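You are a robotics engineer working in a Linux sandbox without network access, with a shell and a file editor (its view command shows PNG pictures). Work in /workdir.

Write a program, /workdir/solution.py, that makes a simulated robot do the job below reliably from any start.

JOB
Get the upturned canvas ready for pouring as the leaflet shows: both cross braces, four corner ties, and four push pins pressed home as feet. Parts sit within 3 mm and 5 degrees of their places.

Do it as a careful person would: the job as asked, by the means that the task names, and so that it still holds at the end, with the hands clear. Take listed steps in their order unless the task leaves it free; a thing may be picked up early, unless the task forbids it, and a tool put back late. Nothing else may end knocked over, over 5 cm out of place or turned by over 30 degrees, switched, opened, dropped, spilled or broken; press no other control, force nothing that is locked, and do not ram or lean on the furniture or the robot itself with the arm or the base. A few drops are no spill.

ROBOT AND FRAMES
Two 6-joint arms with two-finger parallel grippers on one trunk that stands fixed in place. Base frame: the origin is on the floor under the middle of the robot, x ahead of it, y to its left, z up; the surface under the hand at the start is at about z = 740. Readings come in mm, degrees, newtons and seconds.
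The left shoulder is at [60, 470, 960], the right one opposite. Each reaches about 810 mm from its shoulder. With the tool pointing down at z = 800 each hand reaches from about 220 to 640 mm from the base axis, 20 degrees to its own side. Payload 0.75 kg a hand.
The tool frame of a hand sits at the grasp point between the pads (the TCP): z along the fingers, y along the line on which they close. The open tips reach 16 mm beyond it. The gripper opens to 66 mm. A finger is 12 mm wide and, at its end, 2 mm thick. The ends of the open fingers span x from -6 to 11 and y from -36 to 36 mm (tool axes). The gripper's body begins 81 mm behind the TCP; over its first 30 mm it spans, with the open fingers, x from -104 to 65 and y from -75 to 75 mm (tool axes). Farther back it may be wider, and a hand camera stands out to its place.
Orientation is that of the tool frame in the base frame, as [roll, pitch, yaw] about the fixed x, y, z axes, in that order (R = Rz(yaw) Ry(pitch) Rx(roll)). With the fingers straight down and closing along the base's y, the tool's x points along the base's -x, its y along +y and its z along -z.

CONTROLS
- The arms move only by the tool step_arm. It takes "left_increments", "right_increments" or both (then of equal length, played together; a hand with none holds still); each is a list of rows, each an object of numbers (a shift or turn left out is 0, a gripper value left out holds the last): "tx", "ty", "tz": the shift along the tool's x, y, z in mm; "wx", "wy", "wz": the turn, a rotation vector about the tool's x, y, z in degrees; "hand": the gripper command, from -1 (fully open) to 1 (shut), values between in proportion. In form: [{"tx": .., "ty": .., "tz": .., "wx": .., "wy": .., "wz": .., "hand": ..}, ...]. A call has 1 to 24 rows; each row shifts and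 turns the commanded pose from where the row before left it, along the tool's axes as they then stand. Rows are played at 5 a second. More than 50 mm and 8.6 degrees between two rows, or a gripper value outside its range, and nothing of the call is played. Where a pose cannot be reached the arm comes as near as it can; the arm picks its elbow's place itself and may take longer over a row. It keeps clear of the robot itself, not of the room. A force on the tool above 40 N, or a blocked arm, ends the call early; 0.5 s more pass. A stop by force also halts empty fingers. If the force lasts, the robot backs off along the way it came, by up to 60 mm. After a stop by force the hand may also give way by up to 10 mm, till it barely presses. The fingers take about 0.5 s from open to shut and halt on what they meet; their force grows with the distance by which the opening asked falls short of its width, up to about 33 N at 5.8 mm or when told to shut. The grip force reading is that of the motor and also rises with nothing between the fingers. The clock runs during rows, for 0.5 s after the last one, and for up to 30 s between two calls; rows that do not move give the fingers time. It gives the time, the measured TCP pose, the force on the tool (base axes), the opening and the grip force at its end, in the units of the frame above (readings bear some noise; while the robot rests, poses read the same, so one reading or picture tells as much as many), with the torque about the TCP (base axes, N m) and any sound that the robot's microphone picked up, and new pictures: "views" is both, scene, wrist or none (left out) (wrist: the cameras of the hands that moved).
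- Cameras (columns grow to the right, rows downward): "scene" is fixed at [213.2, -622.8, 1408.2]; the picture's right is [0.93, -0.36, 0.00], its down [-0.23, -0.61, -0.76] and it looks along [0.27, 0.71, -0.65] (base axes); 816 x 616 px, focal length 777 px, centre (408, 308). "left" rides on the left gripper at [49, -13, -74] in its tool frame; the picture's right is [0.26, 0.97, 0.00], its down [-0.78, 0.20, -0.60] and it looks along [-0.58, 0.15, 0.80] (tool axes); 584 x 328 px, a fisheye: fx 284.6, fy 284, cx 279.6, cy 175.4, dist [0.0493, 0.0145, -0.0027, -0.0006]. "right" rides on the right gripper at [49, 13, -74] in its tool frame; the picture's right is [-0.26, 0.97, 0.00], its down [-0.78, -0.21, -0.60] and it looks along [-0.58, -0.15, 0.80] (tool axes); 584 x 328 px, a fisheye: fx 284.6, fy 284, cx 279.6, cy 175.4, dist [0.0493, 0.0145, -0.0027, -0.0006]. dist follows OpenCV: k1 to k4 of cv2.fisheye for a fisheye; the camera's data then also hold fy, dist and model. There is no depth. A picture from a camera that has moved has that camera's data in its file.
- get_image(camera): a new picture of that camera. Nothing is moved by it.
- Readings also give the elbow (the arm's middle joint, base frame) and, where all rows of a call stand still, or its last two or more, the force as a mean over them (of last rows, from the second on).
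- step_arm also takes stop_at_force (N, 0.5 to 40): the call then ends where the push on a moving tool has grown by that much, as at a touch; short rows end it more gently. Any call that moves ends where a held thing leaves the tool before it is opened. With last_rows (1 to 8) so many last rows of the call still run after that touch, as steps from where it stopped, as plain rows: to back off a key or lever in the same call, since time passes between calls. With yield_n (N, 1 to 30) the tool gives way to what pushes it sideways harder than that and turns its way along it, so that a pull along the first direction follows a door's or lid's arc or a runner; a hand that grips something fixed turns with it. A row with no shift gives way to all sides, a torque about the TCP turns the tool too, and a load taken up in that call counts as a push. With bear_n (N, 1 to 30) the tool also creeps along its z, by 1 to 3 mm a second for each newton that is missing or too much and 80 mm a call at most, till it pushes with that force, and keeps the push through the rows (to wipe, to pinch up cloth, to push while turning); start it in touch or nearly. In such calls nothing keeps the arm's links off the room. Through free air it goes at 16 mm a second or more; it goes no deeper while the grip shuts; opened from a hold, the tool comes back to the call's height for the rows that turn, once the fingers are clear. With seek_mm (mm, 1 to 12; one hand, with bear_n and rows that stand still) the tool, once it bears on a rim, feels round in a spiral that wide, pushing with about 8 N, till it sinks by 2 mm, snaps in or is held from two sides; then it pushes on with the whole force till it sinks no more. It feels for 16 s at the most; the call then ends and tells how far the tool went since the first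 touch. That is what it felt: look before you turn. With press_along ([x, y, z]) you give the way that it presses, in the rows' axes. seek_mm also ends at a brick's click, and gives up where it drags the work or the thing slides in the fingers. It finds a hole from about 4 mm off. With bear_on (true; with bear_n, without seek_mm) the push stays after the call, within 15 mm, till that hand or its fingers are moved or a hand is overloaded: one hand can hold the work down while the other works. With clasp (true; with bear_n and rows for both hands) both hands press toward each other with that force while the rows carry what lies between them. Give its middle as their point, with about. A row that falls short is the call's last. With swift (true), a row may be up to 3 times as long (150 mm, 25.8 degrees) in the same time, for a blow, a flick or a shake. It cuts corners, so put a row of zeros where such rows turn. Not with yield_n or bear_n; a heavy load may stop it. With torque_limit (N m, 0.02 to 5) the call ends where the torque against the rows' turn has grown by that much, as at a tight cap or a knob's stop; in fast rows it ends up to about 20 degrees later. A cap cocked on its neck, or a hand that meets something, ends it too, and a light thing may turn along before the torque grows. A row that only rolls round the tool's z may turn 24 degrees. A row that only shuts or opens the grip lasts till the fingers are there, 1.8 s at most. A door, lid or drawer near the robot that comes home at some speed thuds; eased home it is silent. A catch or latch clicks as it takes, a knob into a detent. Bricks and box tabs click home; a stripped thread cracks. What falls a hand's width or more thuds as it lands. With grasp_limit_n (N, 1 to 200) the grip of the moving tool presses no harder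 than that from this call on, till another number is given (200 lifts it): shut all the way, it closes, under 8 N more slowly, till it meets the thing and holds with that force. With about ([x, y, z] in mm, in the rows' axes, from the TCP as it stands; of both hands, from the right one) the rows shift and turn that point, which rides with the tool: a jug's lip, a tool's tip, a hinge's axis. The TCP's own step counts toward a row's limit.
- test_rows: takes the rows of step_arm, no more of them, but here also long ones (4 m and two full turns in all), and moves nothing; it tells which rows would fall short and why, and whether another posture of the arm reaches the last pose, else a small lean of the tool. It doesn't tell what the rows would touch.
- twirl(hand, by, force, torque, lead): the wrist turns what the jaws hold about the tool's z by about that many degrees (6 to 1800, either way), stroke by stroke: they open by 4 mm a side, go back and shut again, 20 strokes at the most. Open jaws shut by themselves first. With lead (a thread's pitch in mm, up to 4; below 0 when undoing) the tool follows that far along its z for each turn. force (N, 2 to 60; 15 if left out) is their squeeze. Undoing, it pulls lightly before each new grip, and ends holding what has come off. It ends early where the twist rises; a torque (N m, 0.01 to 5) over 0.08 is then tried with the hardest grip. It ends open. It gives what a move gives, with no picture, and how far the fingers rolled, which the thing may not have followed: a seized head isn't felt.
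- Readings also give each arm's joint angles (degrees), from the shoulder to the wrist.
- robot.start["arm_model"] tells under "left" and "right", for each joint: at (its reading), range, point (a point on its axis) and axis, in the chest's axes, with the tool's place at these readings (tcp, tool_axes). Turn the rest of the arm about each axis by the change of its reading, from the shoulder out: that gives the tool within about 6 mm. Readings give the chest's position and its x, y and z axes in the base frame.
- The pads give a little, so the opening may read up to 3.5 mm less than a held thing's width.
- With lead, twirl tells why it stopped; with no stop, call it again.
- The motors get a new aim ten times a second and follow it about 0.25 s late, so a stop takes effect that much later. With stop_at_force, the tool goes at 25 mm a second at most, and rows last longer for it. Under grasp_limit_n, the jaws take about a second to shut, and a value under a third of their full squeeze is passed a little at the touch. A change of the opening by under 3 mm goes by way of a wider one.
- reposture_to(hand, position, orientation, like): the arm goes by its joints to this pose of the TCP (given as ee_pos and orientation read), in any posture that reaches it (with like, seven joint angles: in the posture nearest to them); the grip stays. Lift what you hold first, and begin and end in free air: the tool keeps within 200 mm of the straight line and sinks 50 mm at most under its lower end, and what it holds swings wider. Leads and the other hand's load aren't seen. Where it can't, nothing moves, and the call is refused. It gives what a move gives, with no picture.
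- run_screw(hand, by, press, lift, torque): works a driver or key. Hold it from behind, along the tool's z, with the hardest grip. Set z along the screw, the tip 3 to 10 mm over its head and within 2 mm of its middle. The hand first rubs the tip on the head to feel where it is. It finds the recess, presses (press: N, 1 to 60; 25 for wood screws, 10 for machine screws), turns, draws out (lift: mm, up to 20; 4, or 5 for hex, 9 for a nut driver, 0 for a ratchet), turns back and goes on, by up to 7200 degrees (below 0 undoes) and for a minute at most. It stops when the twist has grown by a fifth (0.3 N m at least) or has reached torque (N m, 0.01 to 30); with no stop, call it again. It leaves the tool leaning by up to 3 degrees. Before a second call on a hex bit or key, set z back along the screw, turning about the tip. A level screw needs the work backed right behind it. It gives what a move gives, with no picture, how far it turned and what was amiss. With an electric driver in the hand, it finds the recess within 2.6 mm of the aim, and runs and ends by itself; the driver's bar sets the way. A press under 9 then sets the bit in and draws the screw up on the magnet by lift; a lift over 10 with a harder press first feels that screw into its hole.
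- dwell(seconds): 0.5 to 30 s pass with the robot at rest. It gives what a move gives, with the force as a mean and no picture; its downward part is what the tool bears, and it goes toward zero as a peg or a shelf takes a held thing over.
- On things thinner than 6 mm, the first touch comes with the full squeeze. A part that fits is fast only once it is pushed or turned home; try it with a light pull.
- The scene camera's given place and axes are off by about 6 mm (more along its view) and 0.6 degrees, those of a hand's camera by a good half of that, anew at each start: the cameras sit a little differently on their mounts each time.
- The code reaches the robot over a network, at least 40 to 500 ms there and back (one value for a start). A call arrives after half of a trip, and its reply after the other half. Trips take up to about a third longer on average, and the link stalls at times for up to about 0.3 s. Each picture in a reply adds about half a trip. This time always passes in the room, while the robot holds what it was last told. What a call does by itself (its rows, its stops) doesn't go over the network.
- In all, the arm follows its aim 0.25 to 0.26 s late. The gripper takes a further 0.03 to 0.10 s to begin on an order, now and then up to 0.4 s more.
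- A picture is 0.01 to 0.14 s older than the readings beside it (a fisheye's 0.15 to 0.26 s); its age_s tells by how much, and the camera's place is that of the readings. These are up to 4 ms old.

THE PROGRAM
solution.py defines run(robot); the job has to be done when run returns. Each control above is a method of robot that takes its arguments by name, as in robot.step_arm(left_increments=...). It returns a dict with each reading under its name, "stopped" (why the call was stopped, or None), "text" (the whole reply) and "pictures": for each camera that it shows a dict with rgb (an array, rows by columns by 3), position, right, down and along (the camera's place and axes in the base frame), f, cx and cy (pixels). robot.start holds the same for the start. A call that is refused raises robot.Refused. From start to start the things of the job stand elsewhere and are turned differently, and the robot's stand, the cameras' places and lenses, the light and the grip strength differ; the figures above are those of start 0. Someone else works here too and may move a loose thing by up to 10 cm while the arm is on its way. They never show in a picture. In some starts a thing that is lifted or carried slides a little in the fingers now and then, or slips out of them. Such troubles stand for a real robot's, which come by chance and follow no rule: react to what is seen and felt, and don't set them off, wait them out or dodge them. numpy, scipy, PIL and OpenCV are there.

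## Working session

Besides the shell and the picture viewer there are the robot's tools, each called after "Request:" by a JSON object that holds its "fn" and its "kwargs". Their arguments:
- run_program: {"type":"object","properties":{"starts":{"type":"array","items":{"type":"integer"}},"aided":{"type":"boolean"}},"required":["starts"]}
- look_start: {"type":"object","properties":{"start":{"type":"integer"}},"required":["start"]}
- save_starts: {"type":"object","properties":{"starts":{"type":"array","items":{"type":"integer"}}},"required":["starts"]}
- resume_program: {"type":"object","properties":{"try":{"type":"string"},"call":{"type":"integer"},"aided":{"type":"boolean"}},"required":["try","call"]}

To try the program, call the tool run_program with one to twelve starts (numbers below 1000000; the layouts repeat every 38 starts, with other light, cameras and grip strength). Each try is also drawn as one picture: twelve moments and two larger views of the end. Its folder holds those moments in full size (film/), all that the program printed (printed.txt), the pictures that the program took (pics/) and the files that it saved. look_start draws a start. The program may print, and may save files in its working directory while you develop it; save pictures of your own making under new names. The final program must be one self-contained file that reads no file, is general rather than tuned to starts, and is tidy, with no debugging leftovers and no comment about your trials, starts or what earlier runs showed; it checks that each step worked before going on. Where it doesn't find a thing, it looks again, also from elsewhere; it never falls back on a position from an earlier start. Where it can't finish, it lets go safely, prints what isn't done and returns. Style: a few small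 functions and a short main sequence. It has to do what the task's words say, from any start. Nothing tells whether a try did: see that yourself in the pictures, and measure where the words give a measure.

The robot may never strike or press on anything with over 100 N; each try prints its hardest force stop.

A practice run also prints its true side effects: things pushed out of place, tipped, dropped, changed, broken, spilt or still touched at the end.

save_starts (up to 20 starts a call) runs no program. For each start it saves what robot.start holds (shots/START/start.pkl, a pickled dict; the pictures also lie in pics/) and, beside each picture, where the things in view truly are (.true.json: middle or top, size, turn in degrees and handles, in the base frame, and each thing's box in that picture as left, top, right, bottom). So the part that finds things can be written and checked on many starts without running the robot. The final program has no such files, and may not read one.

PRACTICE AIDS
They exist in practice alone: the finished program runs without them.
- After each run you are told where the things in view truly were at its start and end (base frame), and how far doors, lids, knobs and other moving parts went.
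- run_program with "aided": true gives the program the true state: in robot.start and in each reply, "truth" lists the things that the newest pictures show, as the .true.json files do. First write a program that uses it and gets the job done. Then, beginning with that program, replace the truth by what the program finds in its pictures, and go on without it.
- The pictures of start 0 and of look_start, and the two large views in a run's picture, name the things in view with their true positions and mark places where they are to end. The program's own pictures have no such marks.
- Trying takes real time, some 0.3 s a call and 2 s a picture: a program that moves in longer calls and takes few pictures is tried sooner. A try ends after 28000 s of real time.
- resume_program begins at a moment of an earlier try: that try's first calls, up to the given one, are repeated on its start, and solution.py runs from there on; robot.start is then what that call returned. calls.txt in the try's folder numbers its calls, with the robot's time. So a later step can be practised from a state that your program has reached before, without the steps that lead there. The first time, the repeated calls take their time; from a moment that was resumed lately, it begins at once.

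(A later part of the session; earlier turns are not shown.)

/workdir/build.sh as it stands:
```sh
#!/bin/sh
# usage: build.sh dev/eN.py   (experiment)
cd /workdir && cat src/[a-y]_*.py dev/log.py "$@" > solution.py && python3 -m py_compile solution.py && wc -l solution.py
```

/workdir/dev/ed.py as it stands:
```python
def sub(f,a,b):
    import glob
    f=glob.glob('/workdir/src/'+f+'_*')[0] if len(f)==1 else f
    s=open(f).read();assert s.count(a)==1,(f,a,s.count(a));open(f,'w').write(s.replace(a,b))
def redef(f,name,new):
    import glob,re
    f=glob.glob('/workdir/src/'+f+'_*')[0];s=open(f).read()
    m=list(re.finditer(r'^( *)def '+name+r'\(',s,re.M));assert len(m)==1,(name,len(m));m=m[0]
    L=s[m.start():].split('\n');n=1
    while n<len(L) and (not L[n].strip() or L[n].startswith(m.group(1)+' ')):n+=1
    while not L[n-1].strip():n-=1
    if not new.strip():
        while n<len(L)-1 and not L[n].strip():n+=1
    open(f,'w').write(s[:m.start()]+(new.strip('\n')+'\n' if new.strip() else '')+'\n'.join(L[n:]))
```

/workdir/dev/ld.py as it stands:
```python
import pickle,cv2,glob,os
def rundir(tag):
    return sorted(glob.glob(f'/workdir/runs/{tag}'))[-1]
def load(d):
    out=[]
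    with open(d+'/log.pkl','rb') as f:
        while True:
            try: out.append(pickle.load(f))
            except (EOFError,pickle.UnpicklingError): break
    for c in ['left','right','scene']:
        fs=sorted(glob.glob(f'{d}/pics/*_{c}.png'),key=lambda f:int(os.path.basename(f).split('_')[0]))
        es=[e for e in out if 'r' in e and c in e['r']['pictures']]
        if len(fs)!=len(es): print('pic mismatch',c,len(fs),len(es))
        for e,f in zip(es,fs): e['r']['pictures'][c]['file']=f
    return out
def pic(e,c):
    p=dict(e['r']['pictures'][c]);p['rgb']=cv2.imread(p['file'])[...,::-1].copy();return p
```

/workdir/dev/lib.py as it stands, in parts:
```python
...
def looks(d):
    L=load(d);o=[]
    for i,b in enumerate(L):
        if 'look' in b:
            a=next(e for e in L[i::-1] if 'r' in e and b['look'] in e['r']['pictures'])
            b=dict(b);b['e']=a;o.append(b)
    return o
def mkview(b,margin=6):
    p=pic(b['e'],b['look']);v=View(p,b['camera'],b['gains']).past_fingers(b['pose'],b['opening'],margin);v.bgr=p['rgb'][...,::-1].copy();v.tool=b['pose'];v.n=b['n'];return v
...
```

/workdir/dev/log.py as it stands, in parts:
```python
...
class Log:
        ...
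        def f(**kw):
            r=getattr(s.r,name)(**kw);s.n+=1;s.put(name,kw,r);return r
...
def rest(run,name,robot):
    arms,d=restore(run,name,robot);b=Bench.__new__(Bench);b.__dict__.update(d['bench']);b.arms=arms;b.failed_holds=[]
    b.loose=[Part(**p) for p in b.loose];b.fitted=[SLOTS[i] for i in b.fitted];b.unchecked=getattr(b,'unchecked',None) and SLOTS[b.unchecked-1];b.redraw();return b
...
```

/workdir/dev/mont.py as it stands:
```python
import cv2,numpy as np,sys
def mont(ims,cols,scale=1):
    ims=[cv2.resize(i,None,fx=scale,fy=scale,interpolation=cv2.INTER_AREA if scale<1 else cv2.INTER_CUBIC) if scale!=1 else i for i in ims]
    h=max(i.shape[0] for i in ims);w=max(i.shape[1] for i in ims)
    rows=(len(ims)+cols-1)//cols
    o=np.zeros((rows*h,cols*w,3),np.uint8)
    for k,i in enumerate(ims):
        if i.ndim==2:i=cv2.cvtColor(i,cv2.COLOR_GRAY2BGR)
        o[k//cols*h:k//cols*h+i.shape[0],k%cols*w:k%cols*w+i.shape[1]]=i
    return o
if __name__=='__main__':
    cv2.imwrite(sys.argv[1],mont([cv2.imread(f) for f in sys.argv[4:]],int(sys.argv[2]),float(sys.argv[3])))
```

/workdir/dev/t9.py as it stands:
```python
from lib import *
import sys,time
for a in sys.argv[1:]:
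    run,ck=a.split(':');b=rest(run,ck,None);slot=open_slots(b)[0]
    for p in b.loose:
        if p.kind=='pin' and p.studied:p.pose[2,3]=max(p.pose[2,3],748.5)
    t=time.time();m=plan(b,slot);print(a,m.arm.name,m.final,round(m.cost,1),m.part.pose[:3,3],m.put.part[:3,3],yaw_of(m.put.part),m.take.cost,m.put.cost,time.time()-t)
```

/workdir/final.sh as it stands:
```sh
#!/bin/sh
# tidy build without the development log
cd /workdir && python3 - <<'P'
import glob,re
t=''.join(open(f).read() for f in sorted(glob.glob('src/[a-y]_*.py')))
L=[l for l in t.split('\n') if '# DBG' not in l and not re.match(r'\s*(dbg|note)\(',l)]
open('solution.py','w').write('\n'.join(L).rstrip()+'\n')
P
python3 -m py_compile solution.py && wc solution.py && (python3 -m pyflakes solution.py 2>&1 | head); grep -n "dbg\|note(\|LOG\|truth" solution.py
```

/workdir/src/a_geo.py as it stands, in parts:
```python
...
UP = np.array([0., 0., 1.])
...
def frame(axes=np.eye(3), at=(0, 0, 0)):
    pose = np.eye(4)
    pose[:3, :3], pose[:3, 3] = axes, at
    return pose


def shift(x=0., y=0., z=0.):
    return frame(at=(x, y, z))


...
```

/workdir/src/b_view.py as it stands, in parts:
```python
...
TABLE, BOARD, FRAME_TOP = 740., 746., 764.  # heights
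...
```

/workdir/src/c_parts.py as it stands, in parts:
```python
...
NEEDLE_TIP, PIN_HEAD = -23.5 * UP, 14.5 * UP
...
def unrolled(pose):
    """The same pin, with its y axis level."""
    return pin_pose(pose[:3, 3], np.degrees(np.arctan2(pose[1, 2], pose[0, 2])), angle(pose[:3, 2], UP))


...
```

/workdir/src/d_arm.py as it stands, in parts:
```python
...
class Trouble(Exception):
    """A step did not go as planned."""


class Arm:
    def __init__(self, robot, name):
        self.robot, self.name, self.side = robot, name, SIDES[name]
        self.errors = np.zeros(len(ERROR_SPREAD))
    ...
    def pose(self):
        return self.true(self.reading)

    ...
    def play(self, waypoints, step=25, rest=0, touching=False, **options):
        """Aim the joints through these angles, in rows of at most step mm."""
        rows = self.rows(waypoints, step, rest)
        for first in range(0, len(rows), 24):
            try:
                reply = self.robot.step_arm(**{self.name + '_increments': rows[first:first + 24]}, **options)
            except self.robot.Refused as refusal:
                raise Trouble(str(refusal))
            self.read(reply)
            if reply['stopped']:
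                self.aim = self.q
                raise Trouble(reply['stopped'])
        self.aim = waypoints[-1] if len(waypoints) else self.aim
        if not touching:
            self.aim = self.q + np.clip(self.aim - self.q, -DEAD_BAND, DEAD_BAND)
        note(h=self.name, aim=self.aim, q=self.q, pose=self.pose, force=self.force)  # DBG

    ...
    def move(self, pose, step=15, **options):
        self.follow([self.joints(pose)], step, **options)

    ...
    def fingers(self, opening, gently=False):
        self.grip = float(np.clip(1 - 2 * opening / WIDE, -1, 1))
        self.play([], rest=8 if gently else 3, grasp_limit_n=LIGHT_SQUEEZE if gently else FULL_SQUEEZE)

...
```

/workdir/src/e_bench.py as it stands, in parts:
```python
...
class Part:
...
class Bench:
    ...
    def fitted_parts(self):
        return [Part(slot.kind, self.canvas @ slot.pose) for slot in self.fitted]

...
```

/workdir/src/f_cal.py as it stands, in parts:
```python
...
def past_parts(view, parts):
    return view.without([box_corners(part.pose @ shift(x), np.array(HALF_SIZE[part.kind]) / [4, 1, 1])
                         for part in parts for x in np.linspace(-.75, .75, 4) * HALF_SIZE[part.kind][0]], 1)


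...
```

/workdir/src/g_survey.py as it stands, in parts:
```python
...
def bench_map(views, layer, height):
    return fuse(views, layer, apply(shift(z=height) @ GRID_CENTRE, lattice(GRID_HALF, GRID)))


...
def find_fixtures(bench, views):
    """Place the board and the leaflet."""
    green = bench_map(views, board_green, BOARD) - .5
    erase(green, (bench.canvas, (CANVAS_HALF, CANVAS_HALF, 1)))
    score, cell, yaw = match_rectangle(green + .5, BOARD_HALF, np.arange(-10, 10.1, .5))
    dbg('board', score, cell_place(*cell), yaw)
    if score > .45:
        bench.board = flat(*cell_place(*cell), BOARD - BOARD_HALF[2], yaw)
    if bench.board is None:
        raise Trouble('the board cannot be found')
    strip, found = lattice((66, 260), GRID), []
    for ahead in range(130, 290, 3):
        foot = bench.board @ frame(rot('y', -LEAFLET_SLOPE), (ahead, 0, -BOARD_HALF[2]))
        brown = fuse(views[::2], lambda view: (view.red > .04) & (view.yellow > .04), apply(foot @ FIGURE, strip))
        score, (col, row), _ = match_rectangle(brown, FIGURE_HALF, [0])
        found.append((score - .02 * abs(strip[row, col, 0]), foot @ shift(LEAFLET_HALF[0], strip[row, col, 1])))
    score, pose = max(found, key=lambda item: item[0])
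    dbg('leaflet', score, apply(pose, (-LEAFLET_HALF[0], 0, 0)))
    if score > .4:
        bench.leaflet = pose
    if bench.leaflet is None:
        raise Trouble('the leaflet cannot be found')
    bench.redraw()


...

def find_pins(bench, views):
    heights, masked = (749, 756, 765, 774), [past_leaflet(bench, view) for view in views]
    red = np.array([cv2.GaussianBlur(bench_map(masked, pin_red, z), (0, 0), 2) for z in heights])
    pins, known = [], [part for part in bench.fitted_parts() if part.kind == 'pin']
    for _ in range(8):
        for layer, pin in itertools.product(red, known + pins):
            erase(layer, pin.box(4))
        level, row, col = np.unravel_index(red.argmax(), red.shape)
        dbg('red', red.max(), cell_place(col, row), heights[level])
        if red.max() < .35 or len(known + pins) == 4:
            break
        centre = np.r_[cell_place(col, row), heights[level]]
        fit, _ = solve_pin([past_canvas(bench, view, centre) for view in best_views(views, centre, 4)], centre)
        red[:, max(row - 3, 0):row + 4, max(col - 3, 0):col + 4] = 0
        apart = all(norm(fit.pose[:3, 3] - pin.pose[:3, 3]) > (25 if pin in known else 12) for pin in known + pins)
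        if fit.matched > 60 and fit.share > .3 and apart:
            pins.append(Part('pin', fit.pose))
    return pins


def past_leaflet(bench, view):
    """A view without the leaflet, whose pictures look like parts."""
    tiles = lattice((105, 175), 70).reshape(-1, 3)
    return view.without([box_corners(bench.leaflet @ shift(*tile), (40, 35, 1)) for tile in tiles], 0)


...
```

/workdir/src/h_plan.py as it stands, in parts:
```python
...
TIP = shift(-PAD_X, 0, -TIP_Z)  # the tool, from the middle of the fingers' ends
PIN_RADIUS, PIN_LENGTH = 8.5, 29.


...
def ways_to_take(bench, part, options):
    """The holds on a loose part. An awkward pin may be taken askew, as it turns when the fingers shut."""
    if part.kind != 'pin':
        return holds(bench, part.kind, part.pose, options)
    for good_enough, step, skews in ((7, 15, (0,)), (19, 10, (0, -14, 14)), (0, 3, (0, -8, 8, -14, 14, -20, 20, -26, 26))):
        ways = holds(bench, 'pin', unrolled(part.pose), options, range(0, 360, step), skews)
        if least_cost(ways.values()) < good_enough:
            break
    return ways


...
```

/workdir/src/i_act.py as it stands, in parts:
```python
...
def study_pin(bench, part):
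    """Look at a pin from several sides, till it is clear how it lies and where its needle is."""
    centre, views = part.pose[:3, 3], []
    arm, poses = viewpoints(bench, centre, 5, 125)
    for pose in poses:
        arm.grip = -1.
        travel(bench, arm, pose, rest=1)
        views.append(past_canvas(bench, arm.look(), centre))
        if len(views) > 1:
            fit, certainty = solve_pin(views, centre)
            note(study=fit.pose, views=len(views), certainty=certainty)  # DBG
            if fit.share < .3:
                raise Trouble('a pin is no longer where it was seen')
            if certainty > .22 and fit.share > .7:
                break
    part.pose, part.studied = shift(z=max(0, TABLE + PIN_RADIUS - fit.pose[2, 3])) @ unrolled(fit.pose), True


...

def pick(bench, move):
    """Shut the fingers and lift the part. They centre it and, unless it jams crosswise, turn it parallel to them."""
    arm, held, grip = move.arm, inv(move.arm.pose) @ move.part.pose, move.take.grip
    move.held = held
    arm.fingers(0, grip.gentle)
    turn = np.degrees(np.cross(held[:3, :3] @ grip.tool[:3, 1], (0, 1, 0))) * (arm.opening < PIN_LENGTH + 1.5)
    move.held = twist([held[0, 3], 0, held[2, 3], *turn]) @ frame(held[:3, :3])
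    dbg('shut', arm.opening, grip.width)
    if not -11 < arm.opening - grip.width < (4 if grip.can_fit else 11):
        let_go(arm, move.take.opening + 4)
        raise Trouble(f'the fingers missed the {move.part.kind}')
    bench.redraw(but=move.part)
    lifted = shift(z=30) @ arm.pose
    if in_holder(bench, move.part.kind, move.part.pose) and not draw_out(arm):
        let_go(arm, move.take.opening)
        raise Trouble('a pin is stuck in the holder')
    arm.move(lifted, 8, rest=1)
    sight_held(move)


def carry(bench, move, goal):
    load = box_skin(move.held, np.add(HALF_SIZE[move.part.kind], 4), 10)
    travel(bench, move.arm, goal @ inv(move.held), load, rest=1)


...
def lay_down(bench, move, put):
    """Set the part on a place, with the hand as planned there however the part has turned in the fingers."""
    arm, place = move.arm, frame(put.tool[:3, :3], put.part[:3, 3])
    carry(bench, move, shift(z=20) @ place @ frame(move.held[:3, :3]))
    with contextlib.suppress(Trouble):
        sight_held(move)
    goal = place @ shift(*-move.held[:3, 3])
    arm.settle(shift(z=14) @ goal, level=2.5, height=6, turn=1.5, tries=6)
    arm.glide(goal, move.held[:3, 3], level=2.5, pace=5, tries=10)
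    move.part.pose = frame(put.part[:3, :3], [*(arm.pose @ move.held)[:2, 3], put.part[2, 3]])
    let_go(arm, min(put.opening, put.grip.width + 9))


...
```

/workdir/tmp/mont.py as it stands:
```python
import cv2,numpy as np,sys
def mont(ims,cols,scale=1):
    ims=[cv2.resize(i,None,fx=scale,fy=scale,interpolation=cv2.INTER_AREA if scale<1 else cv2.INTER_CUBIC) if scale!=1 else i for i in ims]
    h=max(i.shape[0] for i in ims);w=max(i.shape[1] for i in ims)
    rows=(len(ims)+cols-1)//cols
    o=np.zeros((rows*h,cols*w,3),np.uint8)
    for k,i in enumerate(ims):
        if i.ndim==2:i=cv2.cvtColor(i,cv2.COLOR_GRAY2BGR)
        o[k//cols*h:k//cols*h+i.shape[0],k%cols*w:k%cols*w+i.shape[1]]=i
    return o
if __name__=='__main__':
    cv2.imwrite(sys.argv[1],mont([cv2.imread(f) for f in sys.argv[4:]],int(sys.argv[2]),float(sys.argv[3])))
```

```bash
cd /workdir/dev; python3 - <<'P'
from ed import *
sub('d','''    """A step did not go as planned."""
''','''    """A step did not go as planned."""


class Slip(Trouble):
    """The fingers have closed further on what they held."""
''')
sub('d',"raise Trouble(reply['stopped'])","raise (Slip if 'left the tool' in reply['stopped'] else Trouble)(reply['stopped'])")
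sub('i','''def pick(bench, move):''','''def despite_slip(action, *values, **options):
    """Carry an action through, as a part that slips may only have settled deeper between the fingers."""
    try:
        action(*values, **options)
    except Slip:
        action(*values, **options)


def pick(bench, move):''')
sub('i',"    arm.fingers(0, grip.gentle)\n","    despite_slip(arm.fingers, 0, grip.gentle)\n")
sub('i',"    arm.move(lifted, 8, rest=1)\n","    despite_slip(arm.move, lifted, 8, rest=2)\n")
sub('i','''    carry(bench, move, shift(z=20) @ place @ frame(move.held[:3, :3]))
''','''    carry(bench, move, shift(z=20) @ place @ frame(move.held[:3, :3]))
    if not arm.loaded:
        raise Trouble(f'the {move.part.kind} has slipped')
''')
sub('i',"shift(z=max(0, TABLE + PIN_RADIUS - fit.pose[2, 3])) @ unrolled(fit.pose), True","above_table(fit.pose), True")
sub('g','''def find_pins(bench, views):
    heights, masked = (749, 756, 765, 774), [past_leaflet(bench, view) for view in views]
    red = np.array([cv2.GaussianBlur(bench_map(masked, pin_red, z), (0, 0), 2) for z in heights])
    pins, known = [], [part for part in bench.fitted_parts() if part.kind == 'pin']
''','''def above_table(pose):
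    """A pin's pose, no lower than it can lie."""
    return shift(z=max(0, TABLE + PIN_RADIUS - pose[2, 3])) @ unrolled(pose)


def find_pins(bench, views):
    pins, known = [], [part for part in bench.fitted_parts() if part.kind == 'pin']
    heights, masked = (749, 756, 765, 774), [past_parts(past_leaflet(bench, view), known) for view in views]
    red = np.array([cv2.GaussianBlur(bench_map(masked, pin_red, z), (0, 0), 2) for z in heights])
''')
sub('g',"pins.append(Part('pin', fit.pose))","pins.append(Part('pin', above_table(fit.pose)))")
sub('g',"if score > .45:\n        bench.board","if score > .4:\n        bench.board")
sub('h',"(0, 3, (0, -8, 8, -14, 14, -20, 20, -26, 26))","(0, 3, (0, -8, 8, -14, 14, -20, 20, -26, 26, -32, 32))")
sub('h',"PIN_RADIUS, PIN_LENGTH = 8.5, 29.\n","")
P
cd ..; cat src/c_parts.py | head -60; cat dev/sv.py; grep -h "^[0-9]* [0-9]*s board" runs/0{35,38,41}_*/dbg.txt | awk '{print $4}' | sort -n | head -8 | tr '\n' ' '
```

```text
# ---------------------------------------------------------------- braces and ties

BAR_WIDTH, TIE_HOLE = 20., (HOLE - PEG) / np.sqrt(2)
HALF_SIZE = {'lower brace': (89.5, 10, 5), 'upper brace': (89.5, 10, 5), 'tie': (48.8, 10, 4.5), 'pin': (9, 9, 15)}


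def bar_outline(kind):
    """The rim of a bar's top face, and the marks on that face."""
    x, y, z = np.subtract(HALF_SIZE[kind], (0, .3 * (kind != 'tie'), 0))
    r = 9 if kind == 'tie' else .5
    gap = NOTCH_HALF + 1 if kind == 'lower brace' else 0
    rim = line_edges((x, r - y, z), (x, y - r, z), (1, 0, 0), LESS_RED, 1)
    for s in (-1, 1):
        rim += line_edges((gap, s * y, z), (x - r, s * y, z), (0, s, 0), LESS_RED, 2)
        if kind == 'tie':
            rim += arc_edges((x - r, s * (y - r), z), r, s * np.arange(7, 90, 12), LESS_RED)
    marks = {'tie': arc_edges((TIE_HOLE, 0, z), 3.2, range(0, 360, 15), (1, 0, 0)),
             'lower brace': line_edges((NOTCH_HALF, -8, z), (NOTCH_HALF, 8, z), (1, 0, 0), ANY, 2), 'upper brace': rim[:1]}
    return turned_edges(rim, (0, 180)), turned_edges(marks[kind], (0, 180))


OUTLINES = {kind: bar_outline(kind) for kind in ('lower brace', 'upper brace', 'tie')}


def bar_edges(kind, view, pose):
    """A bar's marks and its outline in the picture: the rim, or the foot where the side is in view."""
    outline, marks = OUTLINES[kind][0].copy(), OUTLINES[kind][1]
    outline[facing(view, pose, outline) > 0, 2] *= -1
    return np.vstack([outline, marks])


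def fit_bar(kind, views, guess, spread, reaches):
    return fit_edges(views, functools.partial(bar_edges, kind), guess, spread, reaches)


# ---------------------------------------------------------------- push pins
# A pin's frame lies in the middle of its red body, with z from the needle to the head.

PIN_PROFILE = np.array([[-14.61, 0], [-14.6, 8.5], [-14.3, 8.82], [-11.7, 8.82], [-7.25, 6.12], [7.3, 6.12],
                        [10.95, 8.38], [13.4, 8.38], [14.6, 7.75], [14.61, 0]])  # z, radius
NEEDLE_TIP, PIN_HEAD = -23.5 * UP, 14.5 * UP


def pin_edges(change, view, pose):
    """A pin's outline in the picture: the lines where its faces turn away, and the arcs of its rims between them."""
    eye, (z, r) = apply(inv(pose), view.camera[:3, 3]), PIN_PROFILE.T
    facing_eye, slopes, edges = np.degrees(np.arctan2(eye[1], eye[0])), np.diff(r) / np.diff(z), []
    away = np.degrees(np.arccos(np.clip((r[1:] + slopes * (eye[2] - z[1:])) / norm(eye[:2]), -1, 1)))
    for k, side in itertools.product(range(1, len(z) - 1), (-1, 1)):
        if slopes[k - 1] > slopes[k]:
            angles = [facing_eye + side * a for a in range(4, 180, 8) if (a < away[k - 1]) != (a < away[k])]
            edges += arc_edges((0, 0, z[k]), r[k], angles, change)
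        if 0 < away[k] < 180:
            out = rot('z', facing_eye + side * away[k])[:, 0]
            edges += line_edges(r[k] * out + z[k] * UP, r[k + 1] * out + z[k + 1] * UP, out, change, 1.3)
    edges, levels = np.array(edges), np.linspace(z[1], z[-2], 30)[:, None, None]
    crossings = eye + (edges[:, :3] - eye) * (levels - eye[2]) / (edges[:, 2:3] - eye[2] + 1e-9)
    return edges[(norm(crossings[..., :2]) > np.interp(crossings[..., 2], z, r) - .15).all(0)]


from lib import *
import sys
sys.path.append('/workdir/tmp')
import importlib.util
spec=importlib.util.spec_from_file_location('tlay','/workdir/tmp/lay.py');tlay=importlib.util.module_from_spec(spec);spec.loader.exec_module(tlay)
def loadrun(tag,ck='cal'):
    b=rest(tag,ck,None);B=looks(rundir(tag));V=[]
    G={n:np.median([white_balance(pic(e['e'],n)['rgb']) for e in B if e['look']==n],0) for n in SIDES}
    for e in B:
        e['gains']=G[e['look']];a=b.arms[e['look']=='right'];e['camera']=a.camera(e['reading'],a.errors);e['pose']=a.true(e['reading']);V.append(mkview(e,5))
    T={}
    for e in load(rundir(tag)):
        if 'r' in e:
            for t in e['r'].get('truth') or []:T[(t['name'],tuple(np.round(np.array(t['centre'])/4)))]=t
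    return b,V,list(T.values())
def rgbplan(V,z):
    P=shift(z=z)@GRID_CENTRE;S=[]
    for v in V:
        c=v.plan(np.ones_like(v.clear),P,*GRID_HALF,GRID)>.99
        im=np.dstack([v.plan(v.bgr[...,k],P,*GRID_HALF,GRID) for k in range(3)]);im[~c]=np.nan;S.append(im)
    return np.nan_to_num(np.nanmedian(S,0)).astype('u1')
if __name__=='__main__':
    ims=[]
    for s in (1,10,22,23,33,34):
        b,V,T=loadrun(f'017_start{s}');ims.append(rgbplan(V,750)[::-1]);print(s,len(V),[(t['centre'],t['size'],t['yaw'],t['foot_top_z']) for t in T if t['name']=='leaflet'],b.canvas[:3,3],[t['centre'] for t in T if 'canvas' in t['name']])
    cv2.imwrite('/workdir/tmp/a.jpg',mont(ims,3,1.3))
0.47 0.48 0.5 0.53 0.54 0.54 0.54 0.55 
```

```bash
cd /workdir/dev; python3 - <<'P'
from ed import *
sub('c',"NEEDLE_TIP, PIN_HEAD = -23.5 * UP, 14.5 * UP\n","NEEDLE_TIP, PIN_HEAD = -23.5 * UP, 14.5 * UP\nPIN_RADIUS, PIN_LENGTH = 8.5, 29.\n")
P
cd ..; ./build.sh; cat dev/lib.py; cat dev/log.py; grep -n " red " runs/041_start{71,79,101}/dbg.txt | awk '{print $1}' | cut -d: -f1,3 | uniq -c
```

```text
1787 solution.py
import glob
exec(''.join(open(f).read() for f in sorted(glob.glob('/workdir/src/[a-z]_*.py')))+open('/workdir/dev/log.py').read())
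from ld import *
from mont import mont
def looks(d):
    L=load(d);o=[]
    for i,b in enumerate(L):
        if 'look' in b:
            a=next(e for e in L[i::-1] if 'r' in e and b['look'] in e['r']['pictures'])
            b=dict(b);b['e']=a;o.append(b)
    return o
def mkview(b,margin=6):
    p=pic(b['e'],b['look']);v=View(p,b['camera'],b['gains']).past_fingers(b['pose'],b['opening'],margin);v.bgr=p['rgb'][...,::-1].copy();v.tool=b['pose'];v.n=b['n'];return v
def crop(v,P,r,k,im=None):
    u=v.project(np.array(P,float));im=v.bgr if im is None else im
    return cv2.resize(cv2.getRectSubPix(im,(2*r,2*r),(float(u[0]),float(u[1]))),None,fx=k,fy=k,interpolation=cv2.INTER_CUBIC)
def drawpin(v,pose,im,col=(0,255,0),k=1,o=(0,0)):
    ax=unit(np.cross(pose[:3,2],pose[:3,3]-v.camera[:3,3]))
    for s in (-1,1):
        P=pose[:3,3]+PIN_PROFILE[:,:1]*pose[:3,2]+s*PIN_PROFILE[:,1:]*ax
        cv2.polylines(im,[(((v.project(P)-o+.5)*k-.5)*16).astype('i4')],False,col,1,cv2.LINE_AA,4)
    cv2.circle(im,tuple((((v.project(apply(pose,NEEDLE_TIP))-o+.5)*k-.5)).astype(int).tolist()),2,col,-1)
def pincrop(v,poses,P,mm=36,size=200):
    r=int(mm*285/norm(v.camera[:3,3]-P));k=size/(2*r);im=crop(v,P,r,k);o=v.project(np.array(P,float))-r+.5
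    for p in poses:drawpin(v,p,im,k=k,o=o)
    return im


import pickle, builtins
np.set_printoptions(precision=2,suppress=True,linewidth=200)
class Log:
    def __init__(s,robot):
        global LOG
        LOG=s;s.txt=open('dbg.txt','w')
        s.r=robot;s.start=robot.start;s.Refused=robot.Refused;s.f=open('log.pkl','wb');s.n=0;s.t=0;s.truth=[];s.put('start',{},robot.start)
    def put(s,name,kw,r):
        if r.get('truth'):s.truth=r['truth']
        s.t=r.get('time_s',s.t);r=dict(r);r['pictures']={c:{k:v for k,v in p.items() if k!='rgb'} for c,p in (r.get('pictures') or {}).items()}
        pickle.dump(dict(n=s.n,name=name,kw=kw,r=r),s.f);s.f.flush()
        x=[l for l in r['text'].split('\n') if l and not l.startswith(('left','right','chest','time','taken','stops so'))]
        if x:dbg('!!',x)
    def note(s,**kw):
        pickle.dump(dict(n=s.n,name='note',**kw),s.f);s.f.flush()
    def __getattr__(s,name):
        def f(**kw):
            r=getattr(s.r,name)(**kw);s.n+=1;s.put(name,kw,r);return r
        return f
LOG=None
def dbg(*a):
    if LOG: builtins.print(f'{LOG.n} {LOG.t:.0f}s',*[round(float(x),2) if isinstance(x,(float,np.floating)) else x for x in a],file=LOG.txt,flush=True)
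def note(**kw):
    if LOG: LOG.note(**kw)
def checkpoint(name,arms,**kw):
    pickle.dump(dict(n=LOG.n,arms=[{k:v for k,v in a.__dict__.items() if k!='robot'} for a in arms],**kw),open(f'ck_{name}.pkl','wb'))
def restore(run,name,robot):
    import glob
    d=pickle.load(open(sorted(glob.glob(f'/workdir/runs/{run}/ck_{name}.pkl'))[-1],'rb'));arms=[]
    for x in d['arms']:
        a=Arm.__new__(Arm);a.__dict__.update(x);a.robot=robot;arms.append(a)
    if LOG:LOG.n=d['n']
    return arms,d
def truth(name=''):
    return [(t['centre'],t.get('yaw'),t.get('tilt')) for t in LOG.truth if name in t['name']]
def ckpt(name,bench,**kw):
    d=dict(bench.__dict__);d.pop('arms');d.pop('heights');d['failed_holds']=[]
    d['loose']=[dict(p.__dict__) for p in bench.loose];d['fitted']=[SLOTS.index(s) for s in bench.fitted];d['unchecked']=bench.unchecked and SLOTS.index(bench.unchecked)+1
    checkpoint(name,bench.arms,bench=d,**kw)
def rest(run,name,robot):
    arms,d=restore(run,name,robot);b=Bench.__new__(Bench);b.__dict__.update(d['bench']);b.arms=arms;b.failed_holds=[]
    b.loose=[Part(**p) for p in b.loose];b.fitted=[SLOTS[i] for i in b.fitted];b.unchecked=getattr(b,'unchecked',None) and SLOTS[b.unchecked-1];b.redraw();return b
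def true_frame(canvas,T):
    c=[t for t in T if 'canvas' in t['name']]
    if not c:return None
    c=c[0];y=yaw_of(canvas);return flat(*c['centre'][:2],764,(c['yaw']-y+45)%90-45+y)
def near_truth(bench,part):
    C=true_frame(bench.canvas,LOG.truth);T=[t for t in LOG.truth if part.kind.split()[-1] in t['name']]
    if C is None or not T:return ''
    p=apply(C@inv(bench.canvas)@part.pose,(0,0,-3.5*(part.kind=='pin')));t=min(T,key=lambda t:norm(p-t['centre'])+99*('brace' in part.kind and (t['tilt']>90)!=('upper' in part.kind)))
    return f"TRUE {(t['centre']-p).round(1)} t{t['tilt']}"
      5 runs/041_start71/dbg.txt:59
      3 runs/041_start71/dbg.txt:608
      4 runs/041_start71/dbg.txt:636
      3 runs/041_start71/dbg.txt:704
      5 runs/041_start79/dbg.txt:55
      5 runs/041_start79/dbg.txt:239
      5 runs/041_start79/dbg.txt:413
      3 runs/041_start79/dbg.txt:674
      4 runs/041_start79/dbg.txt:706
      4 runs/041_start79/dbg.txt:813
      5 runs/041_start101/dbg.txt:59
      3 runs/041_start101/dbg.txt:696
      2 runs/041_start101/dbg.txt:767
      4 runs/041_start101/dbg.txt:791
      2 runs/041_start101/dbg.txt:815
      2 runs/041_start101/dbg.txt:839
      4 runs/041_start101/dbg.txt:863
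      2 runs/041_start101/dbg.txt:887
      2 runs/041_start101/dbg.txt:913
      4 runs/041_start101/dbg.txt:937
      2 runs/041_start101/dbg.txt:961
      2 runs/041_start101/dbg.txt:985
      4 runs/041_start101/dbg.txt:1009
      2 runs/041_start101/dbg.txt:1033
```

```bash
cd /workdir/dev; cat > t13.py <<'P'
from lib import *
import sys
for a in sys.argv[1:]:
    run,n=a.split(':');n=int(n)
    ck=[f.split('ck_')[1][:-4] for f in glob.glob(f'/workdir/runs/{run}/ck_*_{n}.pkl')][0]
    b=rest(run,ck,None)
    V=[mkview(e) for e in looks(rundir(run)) if e['n']<=n][-10:]
    P=find_pins(b,V)
    print(a,len(b.fitted),'old',[p.pose[:3,3].round(0).tolist() for p in b.loose if p.kind=='pin'],'new',[p.pose[:3,3].round(0).tolist() for p in P])
P
sed -i 's/V=\[mkview(e) for e in looks(rundir(run)) if e\[.n.\]<=n\]\[-10:\]/V=[mkview(e) for e in [e for e in looks(rundir(run)) if e["n"]<=n][-10:]]/' t13.py
python3 t13.py 041_start71:608 041_start71:636 041_start71:704 041_start79:674 041_start79:706 041_start79:813 041_start101:696 041_start101:767 041_start101:791 041_start101:863; sed -i 's/ and p.studied//' t9.py; python3 t9.py 041_start101:6_428
```

```text
041_start71:608 8 old [[557.0, -117.0, 759.0], [285.0, 183.0, 748.0]] new [[285.0, 183.0, 748.0], [329.0, 242.0, 759.0]]
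041_start71:636 8 old [[329.0, 242.0, 759.0], [275.0, 179.0, 740.0]] new [[329.0, 242.0, 759.0], [275.0, 179.0, 748.0]]
041_start71:704 9 old [[285.0, 184.0, 748.0]] new [[285.0, 184.0, 748.0]]
041_start79:674 8 old [[549.0, 194.0, 748.0], [518.0, -16.0, 785.0]] new [[549.0, 194.0, 748.0], [518.0, -16.0, 785.0]]
041_start79:706 8 old [[518.0, -17.0, 760.0], [549.0, 194.0, 747.0]] new [[518.0, -17.0, 760.0], [549.0, 194.0, 748.0]]
041_start79:813 8 old [[549.0, 194.0, 747.0], [519.0, -16.0, 761.0]] new [[549.0, 194.0, 748.0], [519.0, -16.0, 761.0]]
041_start101:696 8 old [[636.0, 61.0, 747.0], [380.0, -243.0, 753.0]] new [[636.0, 61.0, 748.0], [380.0, -243.0, 753.0]]
041_start101:767 9 old [[638.0, 60.0, 747.0]] new [[638.0, 60.0, 748.0]]
041_start101:791 9 old [[637.0, 61.0, 747.0]] new [[637.0, 61.0, 748.0]]
041_start101:863 9 old [[638.0, 61.0, 747.0]] new [[638.0, 61.0, 748.0]]
041_start101:6_428 left False 47.6 [637.25  60.76 748.5 ] [449.95 134.36 754.5 ] -170.0 34.161603958248946 6.0 8.999696731567383
```

```bash
cd /workdir; ./final.sh; cp solution.py tmp/final_preview.py; sed -n 1,330p tmp/final_preview.py
```

```text
 1693 10450 79403 solution.py
python3.13: No module named pyflakes
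"""Get an upturned canvas ready for pouring: two cross braces, four corner ties, four push pins.

Lengths are in mm and angles in degrees. A pose is a 4x4 matrix, in the base frame unless said otherwise.
"""
import contextlib
import copy
import functools
import itertools
from dataclasses import dataclass

import cv2
import numpy as np
from scipy.optimize import least_squares
from scipy.spatial.transform import Rotation

# ---------------------------------------------------------------- poses

UP = np.array([0., 0., 1.])
DOWN = np.diag([-1., 1., -1.])  # tool axes with the fingers straight down


def rot(axis, degrees):
    c, s = np.cos(np.radians(degrees)), np.sin(np.radians(degrees))
    if axis == 'x':
        return np.array([[1, 0, 0], [0, c, -s], [0, s, c]])
    if axis == 'y':
        return np.array([[c, 0, s], [0, 1, 0], [-s, 0, c]])
    return np.array([[c, -s, 0], [s, c, 0], [0, 0, 1]])


def frame(axes=np.eye(3), at=(0, 0, 0)):
    pose = np.eye(4)
    pose[:3, :3], pose[:3, 3] = axes, at
    return pose


def shift(x=0., y=0., z=0.):
    return frame(at=(x, y, z))


def flat(x, y, z, yaw):
    return frame(rot('z', yaw), (x, y, z))


def yaw_of(pose):
    return np.degrees(np.arctan2(pose[1, 0], pose[0, 0]))


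def inv(pose):
    return frame(pose[:3, :3].T, -pose[:3, :3].T @ pose[:3, 3])


def apply(pose, points):
    return np.asarray(points, float) @ pose[:3, :3].T + pose[:3, 3]


def twist(six):
    """The pose with this shift and rotation vector."""
    return frame(cv2.Rodrigues(np.radians(np.asarray(six[3:], float)))[0], six[:3])


def untwist(pose):
    return np.r_[pose[:3, 3], Rotation.from_matrix(pose[:3, :3]).as_rotvec(degrees=True)]


def norm(vectors):
    return np.linalg.norm(vectors, axis=-1)


def unit(vectors):
    return vectors / (norm(vectors)[..., None] + 1e-12)


def angle(a, b):
    return np.degrees(np.arccos(np.clip(unit(a) @ unit(b), -1, 1)))


# ---------------------------------------------------------------- arm kinematics

SIDES = {'left': 1, 'right': -1}
UPPER_ARM, FOREARM, WRIST_TO_TCP, ELBOW_OFFSET = 305.94, 300., 199.7, 11.31


def shoulder(side):
    return np.array([60., 470. * side, 960.])


def forward(side, q):
    base = rot('z', q[0])
    forearm = base @ rot('y', q[1] + q[2] - 90)
    wrist = shoulder(side) + base @ rot('y', q[1] + ELBOW_OFFSET)[:, 2] * UPPER_ARM + forearm[:, 0] * FOREARM
    axes = forearm @ rot('x', q[3]) @ rot('y', q[4] + 90) @ rot('z', q[5])
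    return frame(axes, wrist + axes[:, 2] * WRIST_TO_TCP)


def inverse(side, pose):
    """Joint angles for a pose; one that is out of reach gives a straight elbow."""
    reach = pose[:3, 3] - WRIST_TO_TCP * pose[:3, 2] - shoulder(side)
    length = np.clip(norm(reach), 50, UPPER_ARM + FOREARM - .1)
    rise = np.degrees(np.arccos((UPPER_ARM ** 2 + length ** 2 - FOREARM ** 2) / (2 * UPPER_ARM * length)))
    bend = np.degrees(np.arccos((length ** 2 - UPPER_ARM ** 2 - FOREARM ** 2) / (2 * UPPER_ARM * FOREARM)))
    q = [np.degrees(np.arctan2(reach[1], reach[0])), angle(reach, UP) - rise - ELBOW_OFFSET, bend + ELBOW_OFFSET]
    m = (rot('z', q[0]) @ rot('y', q[1] + q[2] - 90)).T @ pose[:3, :3] @ rot('y', -90)
    wrist = np.arctan2(m[1, 0], -m[2, 0]), np.arccos(np.clip(m[0, 0], -1, 1)), np.arctan2(m[0, 1], m[0, 2])
    return np.array([*q, *np.degrees(wrist)])


# ---------------------------------------------------------------- pictures

PAD_X, TIP_Z = 2.5, 16.  # middle of a finger's end in the tool frame
# Sections through a finger: z, half width, distance of the inner and the outer face from the tip's pad.
FINGER = np.array([[16, 4.5, 0, 2], [-36, 24.5, 2.6, 24], [-45, 28, 3, 27], [-54, 24, 3.5, 27], [-70, 22, 8, 27]])


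def finger_corners(opening):
    """Corners of the sections of both fingers in the tool frame."""
    return np.array([[[[PAD_X + sx * half, sy * (opening / 2 + y), z] for sx in (-1, 1) for y in (inner, outer)]
                      for z, half, inner, outer in FINGER] for sy in (-1, 1)])


def camera_pose(picture):
    u, _, v = np.linalg.svd(np.array([picture['right'], picture['down'], picture['along']]).T)
    return frame(u @ v, picture['position'])


def white_balance(rgb):
    """Channel gains that make the greyish parts of a picture grey."""
    pixels, gains = rgb[::3, ::3].reshape(-1, 3), np.ones(3)
    pixels = pixels[(pixels.min(1) > 50) & (pixels.max(1) < 240)]
    for evenness in (.65, .8, .88):
        grey = (pixels * gains)[(pixels * gains).min(1) > evenness * (pixels * gains).max(1)]
        if len(grey) > 50:
            gains /= np.median(grey / grey.mean(1, keepdims=True), 0)
    return gains


def sample(image, uv):
    uv = np.atleast_2d(uv).astype('f4')
    values = cv2.remap(image, uv if uv.ndim == 3 else uv[None], None, cv2.INTER_LINEAR)
    return values if uv.ndim == 3 else values[0]


class View:
    """A picture of a hand camera, with the camera's pose and a mask of the pixels that nothing known hides."""

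    def __init__(self, picture, camera, gains):
        self.camera = camera
        self.focal, self.centre = np.array([picture['f'], picture['fy']]), np.array([picture['cx'], picture['cy']])
        self.lens = np.r_[np.asarray(picture['dist'])[::-1], 1]
        r, g, b = cv2.split(cv2.GaussianBlur((picture['rgb'] * gains).astype('f4'), (0, 0), .7))
        self.colour = np.dstack([r + g + b + 30, r - g, g - b])
        self.light = self.colour[..., 0]
        self.red, self.yellow = (r - g) / self.light, (g - b) / self.light
        self.clear = np.ones(r.shape, 'f4')

    def project(self, points):
        p = apply(inv(self.camera), points)
        r = norm(p[..., :2]) + 1e-9
        t = np.arctan2(r, p[..., 2])
        return p[..., :2] * (t * np.polyval(self.lens, np.minimum(t * t, 2.2)) / r)[..., None] * self.focal + self.centre

    def rays(self, uv):
        d = (uv - self.centre) / self.focal
        t = r = norm(d)[..., None] + 1e-9
        for _ in range(8):
            t = r / np.polyval(self.lens, t * t)
        return np.concatenate([d / r * np.sin(t), np.cos(t)], -1) @ self.camera[:3, :3].T

    def sees(self, points):
        return sample(self.clear, self.project(points)) > .99

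    def plan(self, image, pose, half, step):
        """The image as it lies on the x-y plane of a pose."""
        return sample((image * self.clear).astype('f4'), self.project(apply(pose, lattice(half, step))))

    def without(self, solids, margin=3, where=True):
        """This view with convex solids, each given by its corners, masked out."""
        hidden = np.zeros(self.clear.shape, 'u1')
        for corners in solids:
            if apply(inv(self.camera), corners)[:, 2].max() < 0:
                continue
            a, b = np.triu_indices(len(corners), 1)
            outline = self.project(np.linspace(corners[a], corners[b], 5).reshape(-1, 3))
            cv2.fillConvexPoly(hidden, cv2.convexHull(outline.round().astype('i4')), 1)
        view = copy.copy(self)
        view.clear = self.clear * (1 - cv2.dilate(hidden, disc(margin)) * where)
        return view

    def past_fingers(self, tool, opening, margin=6):
        grey = ((np.hypot(self.red, self.yellow) < .045 + 6 / self.light) & (self.light < 400)).astype('u1')
        grey = cv2.morphologyEx(cv2.morphologyEx(grey, cv2.MORPH_CLOSE, disc(1)), cv2.MORPH_OPEN, disc(1))
        fingers = apply(tool, finger_corners(opening))
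        return self.without([finger[i:i + 2].reshape(-1, 3) for finger in fingers for i in range(len(FINGER) - 1)],
                            margin, cv2.dilate(grey, disc(2)))


def lattice(half, step):
    """Points of the x-y plane round the origin, by row (y) and column (x)."""
    x, y = np.meshgrid(*[np.arange(-h, h + .01, step) for h in half])
    return np.dstack([x, y, 0 * x])


def disc(radius):
    return cv2.getStructuringElement(cv2.MORPH_ELLIPSE, (2 * int(radius) + 1,) * 2)


# ---------------------------------------------------------------- fitting edges to a picture
# A row of edges holds a point, the edge's direction, the way across it, and how light, red and yellow change that way.

ANY, DARKER, LESS_RED, PALER, YELLOWER = (0, 0, 0), (-1, 0, 0), (0, -6, 0), (0, -5, -5), (0, -3, 3)


def line_edges(a, b, across, change, step=3):
    a, b = np.array(a, float), np.array(b, float)
    n = max(1, round(norm(b - a) / step))
    return [[*(a + (b - a) * (i + .5) / n), *unit(b - a), *across, *change] for i in range(n)]


def arc_edges(centre, radius, angles, change):
    x, y, z = centre
    return [[x + radius * c, y + radius * s, z, -s, c, 0, c, s, 0, *change]
            for c, s in zip(np.cos(np.radians(angles)), np.sin(np.radians(angles)))]


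def turned_edges(edges, angles):
    edges = np.array(edges)
    return np.vstack([np.hstack([(edges[:, :9].reshape(-1, 3) @ rot('z', a).T).reshape(-1, 9), edges[:, 9:]])
                      for a in angles])


def find_edges(view, pose, edges, reach):
    """Search across each edge. Gives the pixels found, the normals, the distances (nan: none) and which are in view."""
    points = edges[:, :3]
    uv, ahead, beside = (view.project(apply(pose, points + .1 * d)) for d in (0, edges[:, 3:6], edges[:, 6:9]))
    along = unit(ahead - uv)
    normal = along[:, ::-1] * [1, -1]
    normal *= np.sign(((beside - uv) * normal).sum(1))[:, None]
    steps = np.arange(-reach - 1.5, reach + 1.6, .5)
    track = uv[:, None] + normal[:, None] * steps[:, None]
    colour = sum(sample(view.colour, track + k * along[:, None]) for k in (-1.5, 0, 1.5))
    clear = sample(view.clear, track) > .99
    change = (colour[:, 4:] - colour[:, :-4]) / (colour[..., 0].max(1)[:, None, None] + 1)
    score = np.where(edges[:, 9:].any(1)[:, None], (change * edges[:, None, 9:]).sum(2), norm(change * [1, 4, 4]))
    score *= clear[:, 4:] & clear[:, :-4]
    steps = steps[2:-2]
    peaks = (score[:, 1:-1] >= np.maximum(score[:, :-2], score[:, 2:])) & (np.minimum(score[:, :-2], score[:, 2:]) > 0)
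    best = np.argmax((score * np.exp(-.5 * (steps / reach) ** 2))[:, 1:-1] * peaks, 1) + 1
    before, peak, after = (score[np.arange(len(best)), best + k] for k in (-1, 0, 1))
    offset = steps[best] + .25 * (before - after) / np.minimum(before - 2 * peak + after, -1e-6)
    seen = clear[:, len(steps) // 2 + 2]
    offset[~(seen & (peak > .07) & peaks.any(1))] = np.nan
    return uv + normal * offset[:, None], normal, offset, seen


@dataclass
class Fit:
    pose: np.ndarray
    information: np.ndarray
    matched: int
    seen: int

    @property
    def share(self):
        return self.matched / max(self.seen, 20)


def fit_edges(views, edges_at, guess, spread, reaches=(8, 5, 3, 2, 2)):
    """The pose near a guess, which is off by about spread along and about its own axes, that fits the pictures."""
    pose, prior = guess, np.diag(1 / np.square(spread))
    for reach in reaches:
        searches = [(view, edges[:, :3], *find_edges(view, pose, edges, reach))
                    for view in views for edges in [edges_at(view, pose)]]
        for width in np.maximum(.5, reach / np.array([3, 4.5, 6])):
            misses = np.hstack([((view.project([apply(pose @ nudge, points) for nudge in NUDGES]) - found) * normal).sum(2)
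                                for view, points, found, normal, _, _ in searches])
            misses = misses[:, np.isfinite(misses[0])]
            slopes = (misses[1:] - misses[0]) * 1e3
            weighted = slopes / (width + misses[0] ** 2 / width) ** 2
            information = weighted @ slopes.T
            pull = weighted @ misses[0] + prior @ untwist(inv(guess) @ pose)
            pose = pose @ twist(-np.linalg.solve(information + prior, pull))
    offsets, seen = np.hstack([find_edges(view, pose, edges_at(view, pose), 2)[2:] for view in views])
    return Fit(pose, information, int((abs(offsets) < 1.2).sum()), int(seen.sum()))


NUDGES = [twist(d) for d in np.vstack([np.zeros(6), np.eye(6) * 1e-3])]

# ---------------------------------------------------------------- the canvas

TABLE, BOARD, FRAME_TOP = 740., 746., 764.  # heights
CANVAS_HALF, WOOD_OUTER, WOOD_INNER, NOTCH_END, NOTCH_HALF = 110.3, 101., 73.9, 89.85, 10.2
HOLE, PEG = 92., 40.  # pilot holes lie at (HOLE, HOLE) and pegs at (HOLE, PEG), mirrored all round
QUARTERS = (0, 90, 180, 270)
CANVAS_MARKS = turned_edges(line_edges((WOOD_OUTER, -99, 0), (WOOD_OUTER, 99, 0), (1, 0, 0), PALER, 2)
                            + arc_edges((HOLE, HOLE, 0), 4.6, range(0, 360, 24), (1, -3, 0)), QUARTERS)
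CANVAS_RIMS = turned_edges(line_edges((CANVAS_HALF, -106, 0), (CANVAS_HALF, 106, 0), (1, 0, 0), DARKER, 5)
                           + line_edges((NOTCH_END, -8, 0), (NOTCH_END, 8, 0), (-1, 0, 0), ANY)
                           + [edge for s in (-1, 1) for edge in
                              line_edges((WOOD_INNER, 13 * s, 0), (WOOD_INNER, 71 * s, 0), (-1, 0, 0), ANY)
                              + line_edges((76, NOTCH_HALF * s, 0), (88, NOTCH_HALF * s, 0), (0, -s, 0), ANY)], QUARTERS)


def facing(view, pose, rims):
    """How squarely the wall under each rim faces the camera; below zero it is hidden."""
    return (unit(apply(inv(pose), view.camera[:3, 3]) - rims[:, :3]) * rims[:, 6:9]).sum(1)


def canvas_edges(view, pose):
    """The marks on the frame, and those rims that can't be taken for the foot of their wall."""
    wall = facing(view, pose, CANVAS_RIMS)
    return np.vstack([CANVAS_MARKS, CANVAS_RIMS[(wall < .01) | (wall > .35) & ~CANVAS_RIMS[:, 9:].any(1)]])


def fit_canvas(view, guess, spread, reaches=(8, 5, 3, 2, 2)):
    return fit_edges([view], canvas_edges, guess, spread, reaches)


def spot_canvas(view, near, span, yaws):
    """A rough pose: where the ring of pale wood lies, within span of a pose."""
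    out = abs(lattice((120, 120), 4)).max(2)
    ring = ((out > WOOD_INNER) & (out < WOOD_OUTER)).astype('f4')
    wood = np.exp(-((view.red - .06) / .05) ** 2 - ((view.yellow - .11) / .05) ** 2) - .2
    found = []
    for yaw in yaws:
        plane = near @ frame(rot('z', yaw))
        match = cv2.matchTemplate(view.plan(wood, plane, [120 + span] * 2, 4), ring - ring.mean(), cv2.TM_CCORR)
        _, score, _, (col, row) = cv2.minMaxLoc(match)
        found.append((score, plane @ shift(4 * col - span, 4 * row - span)))
    return max(found, key=lambda item: item[0])[1]
```

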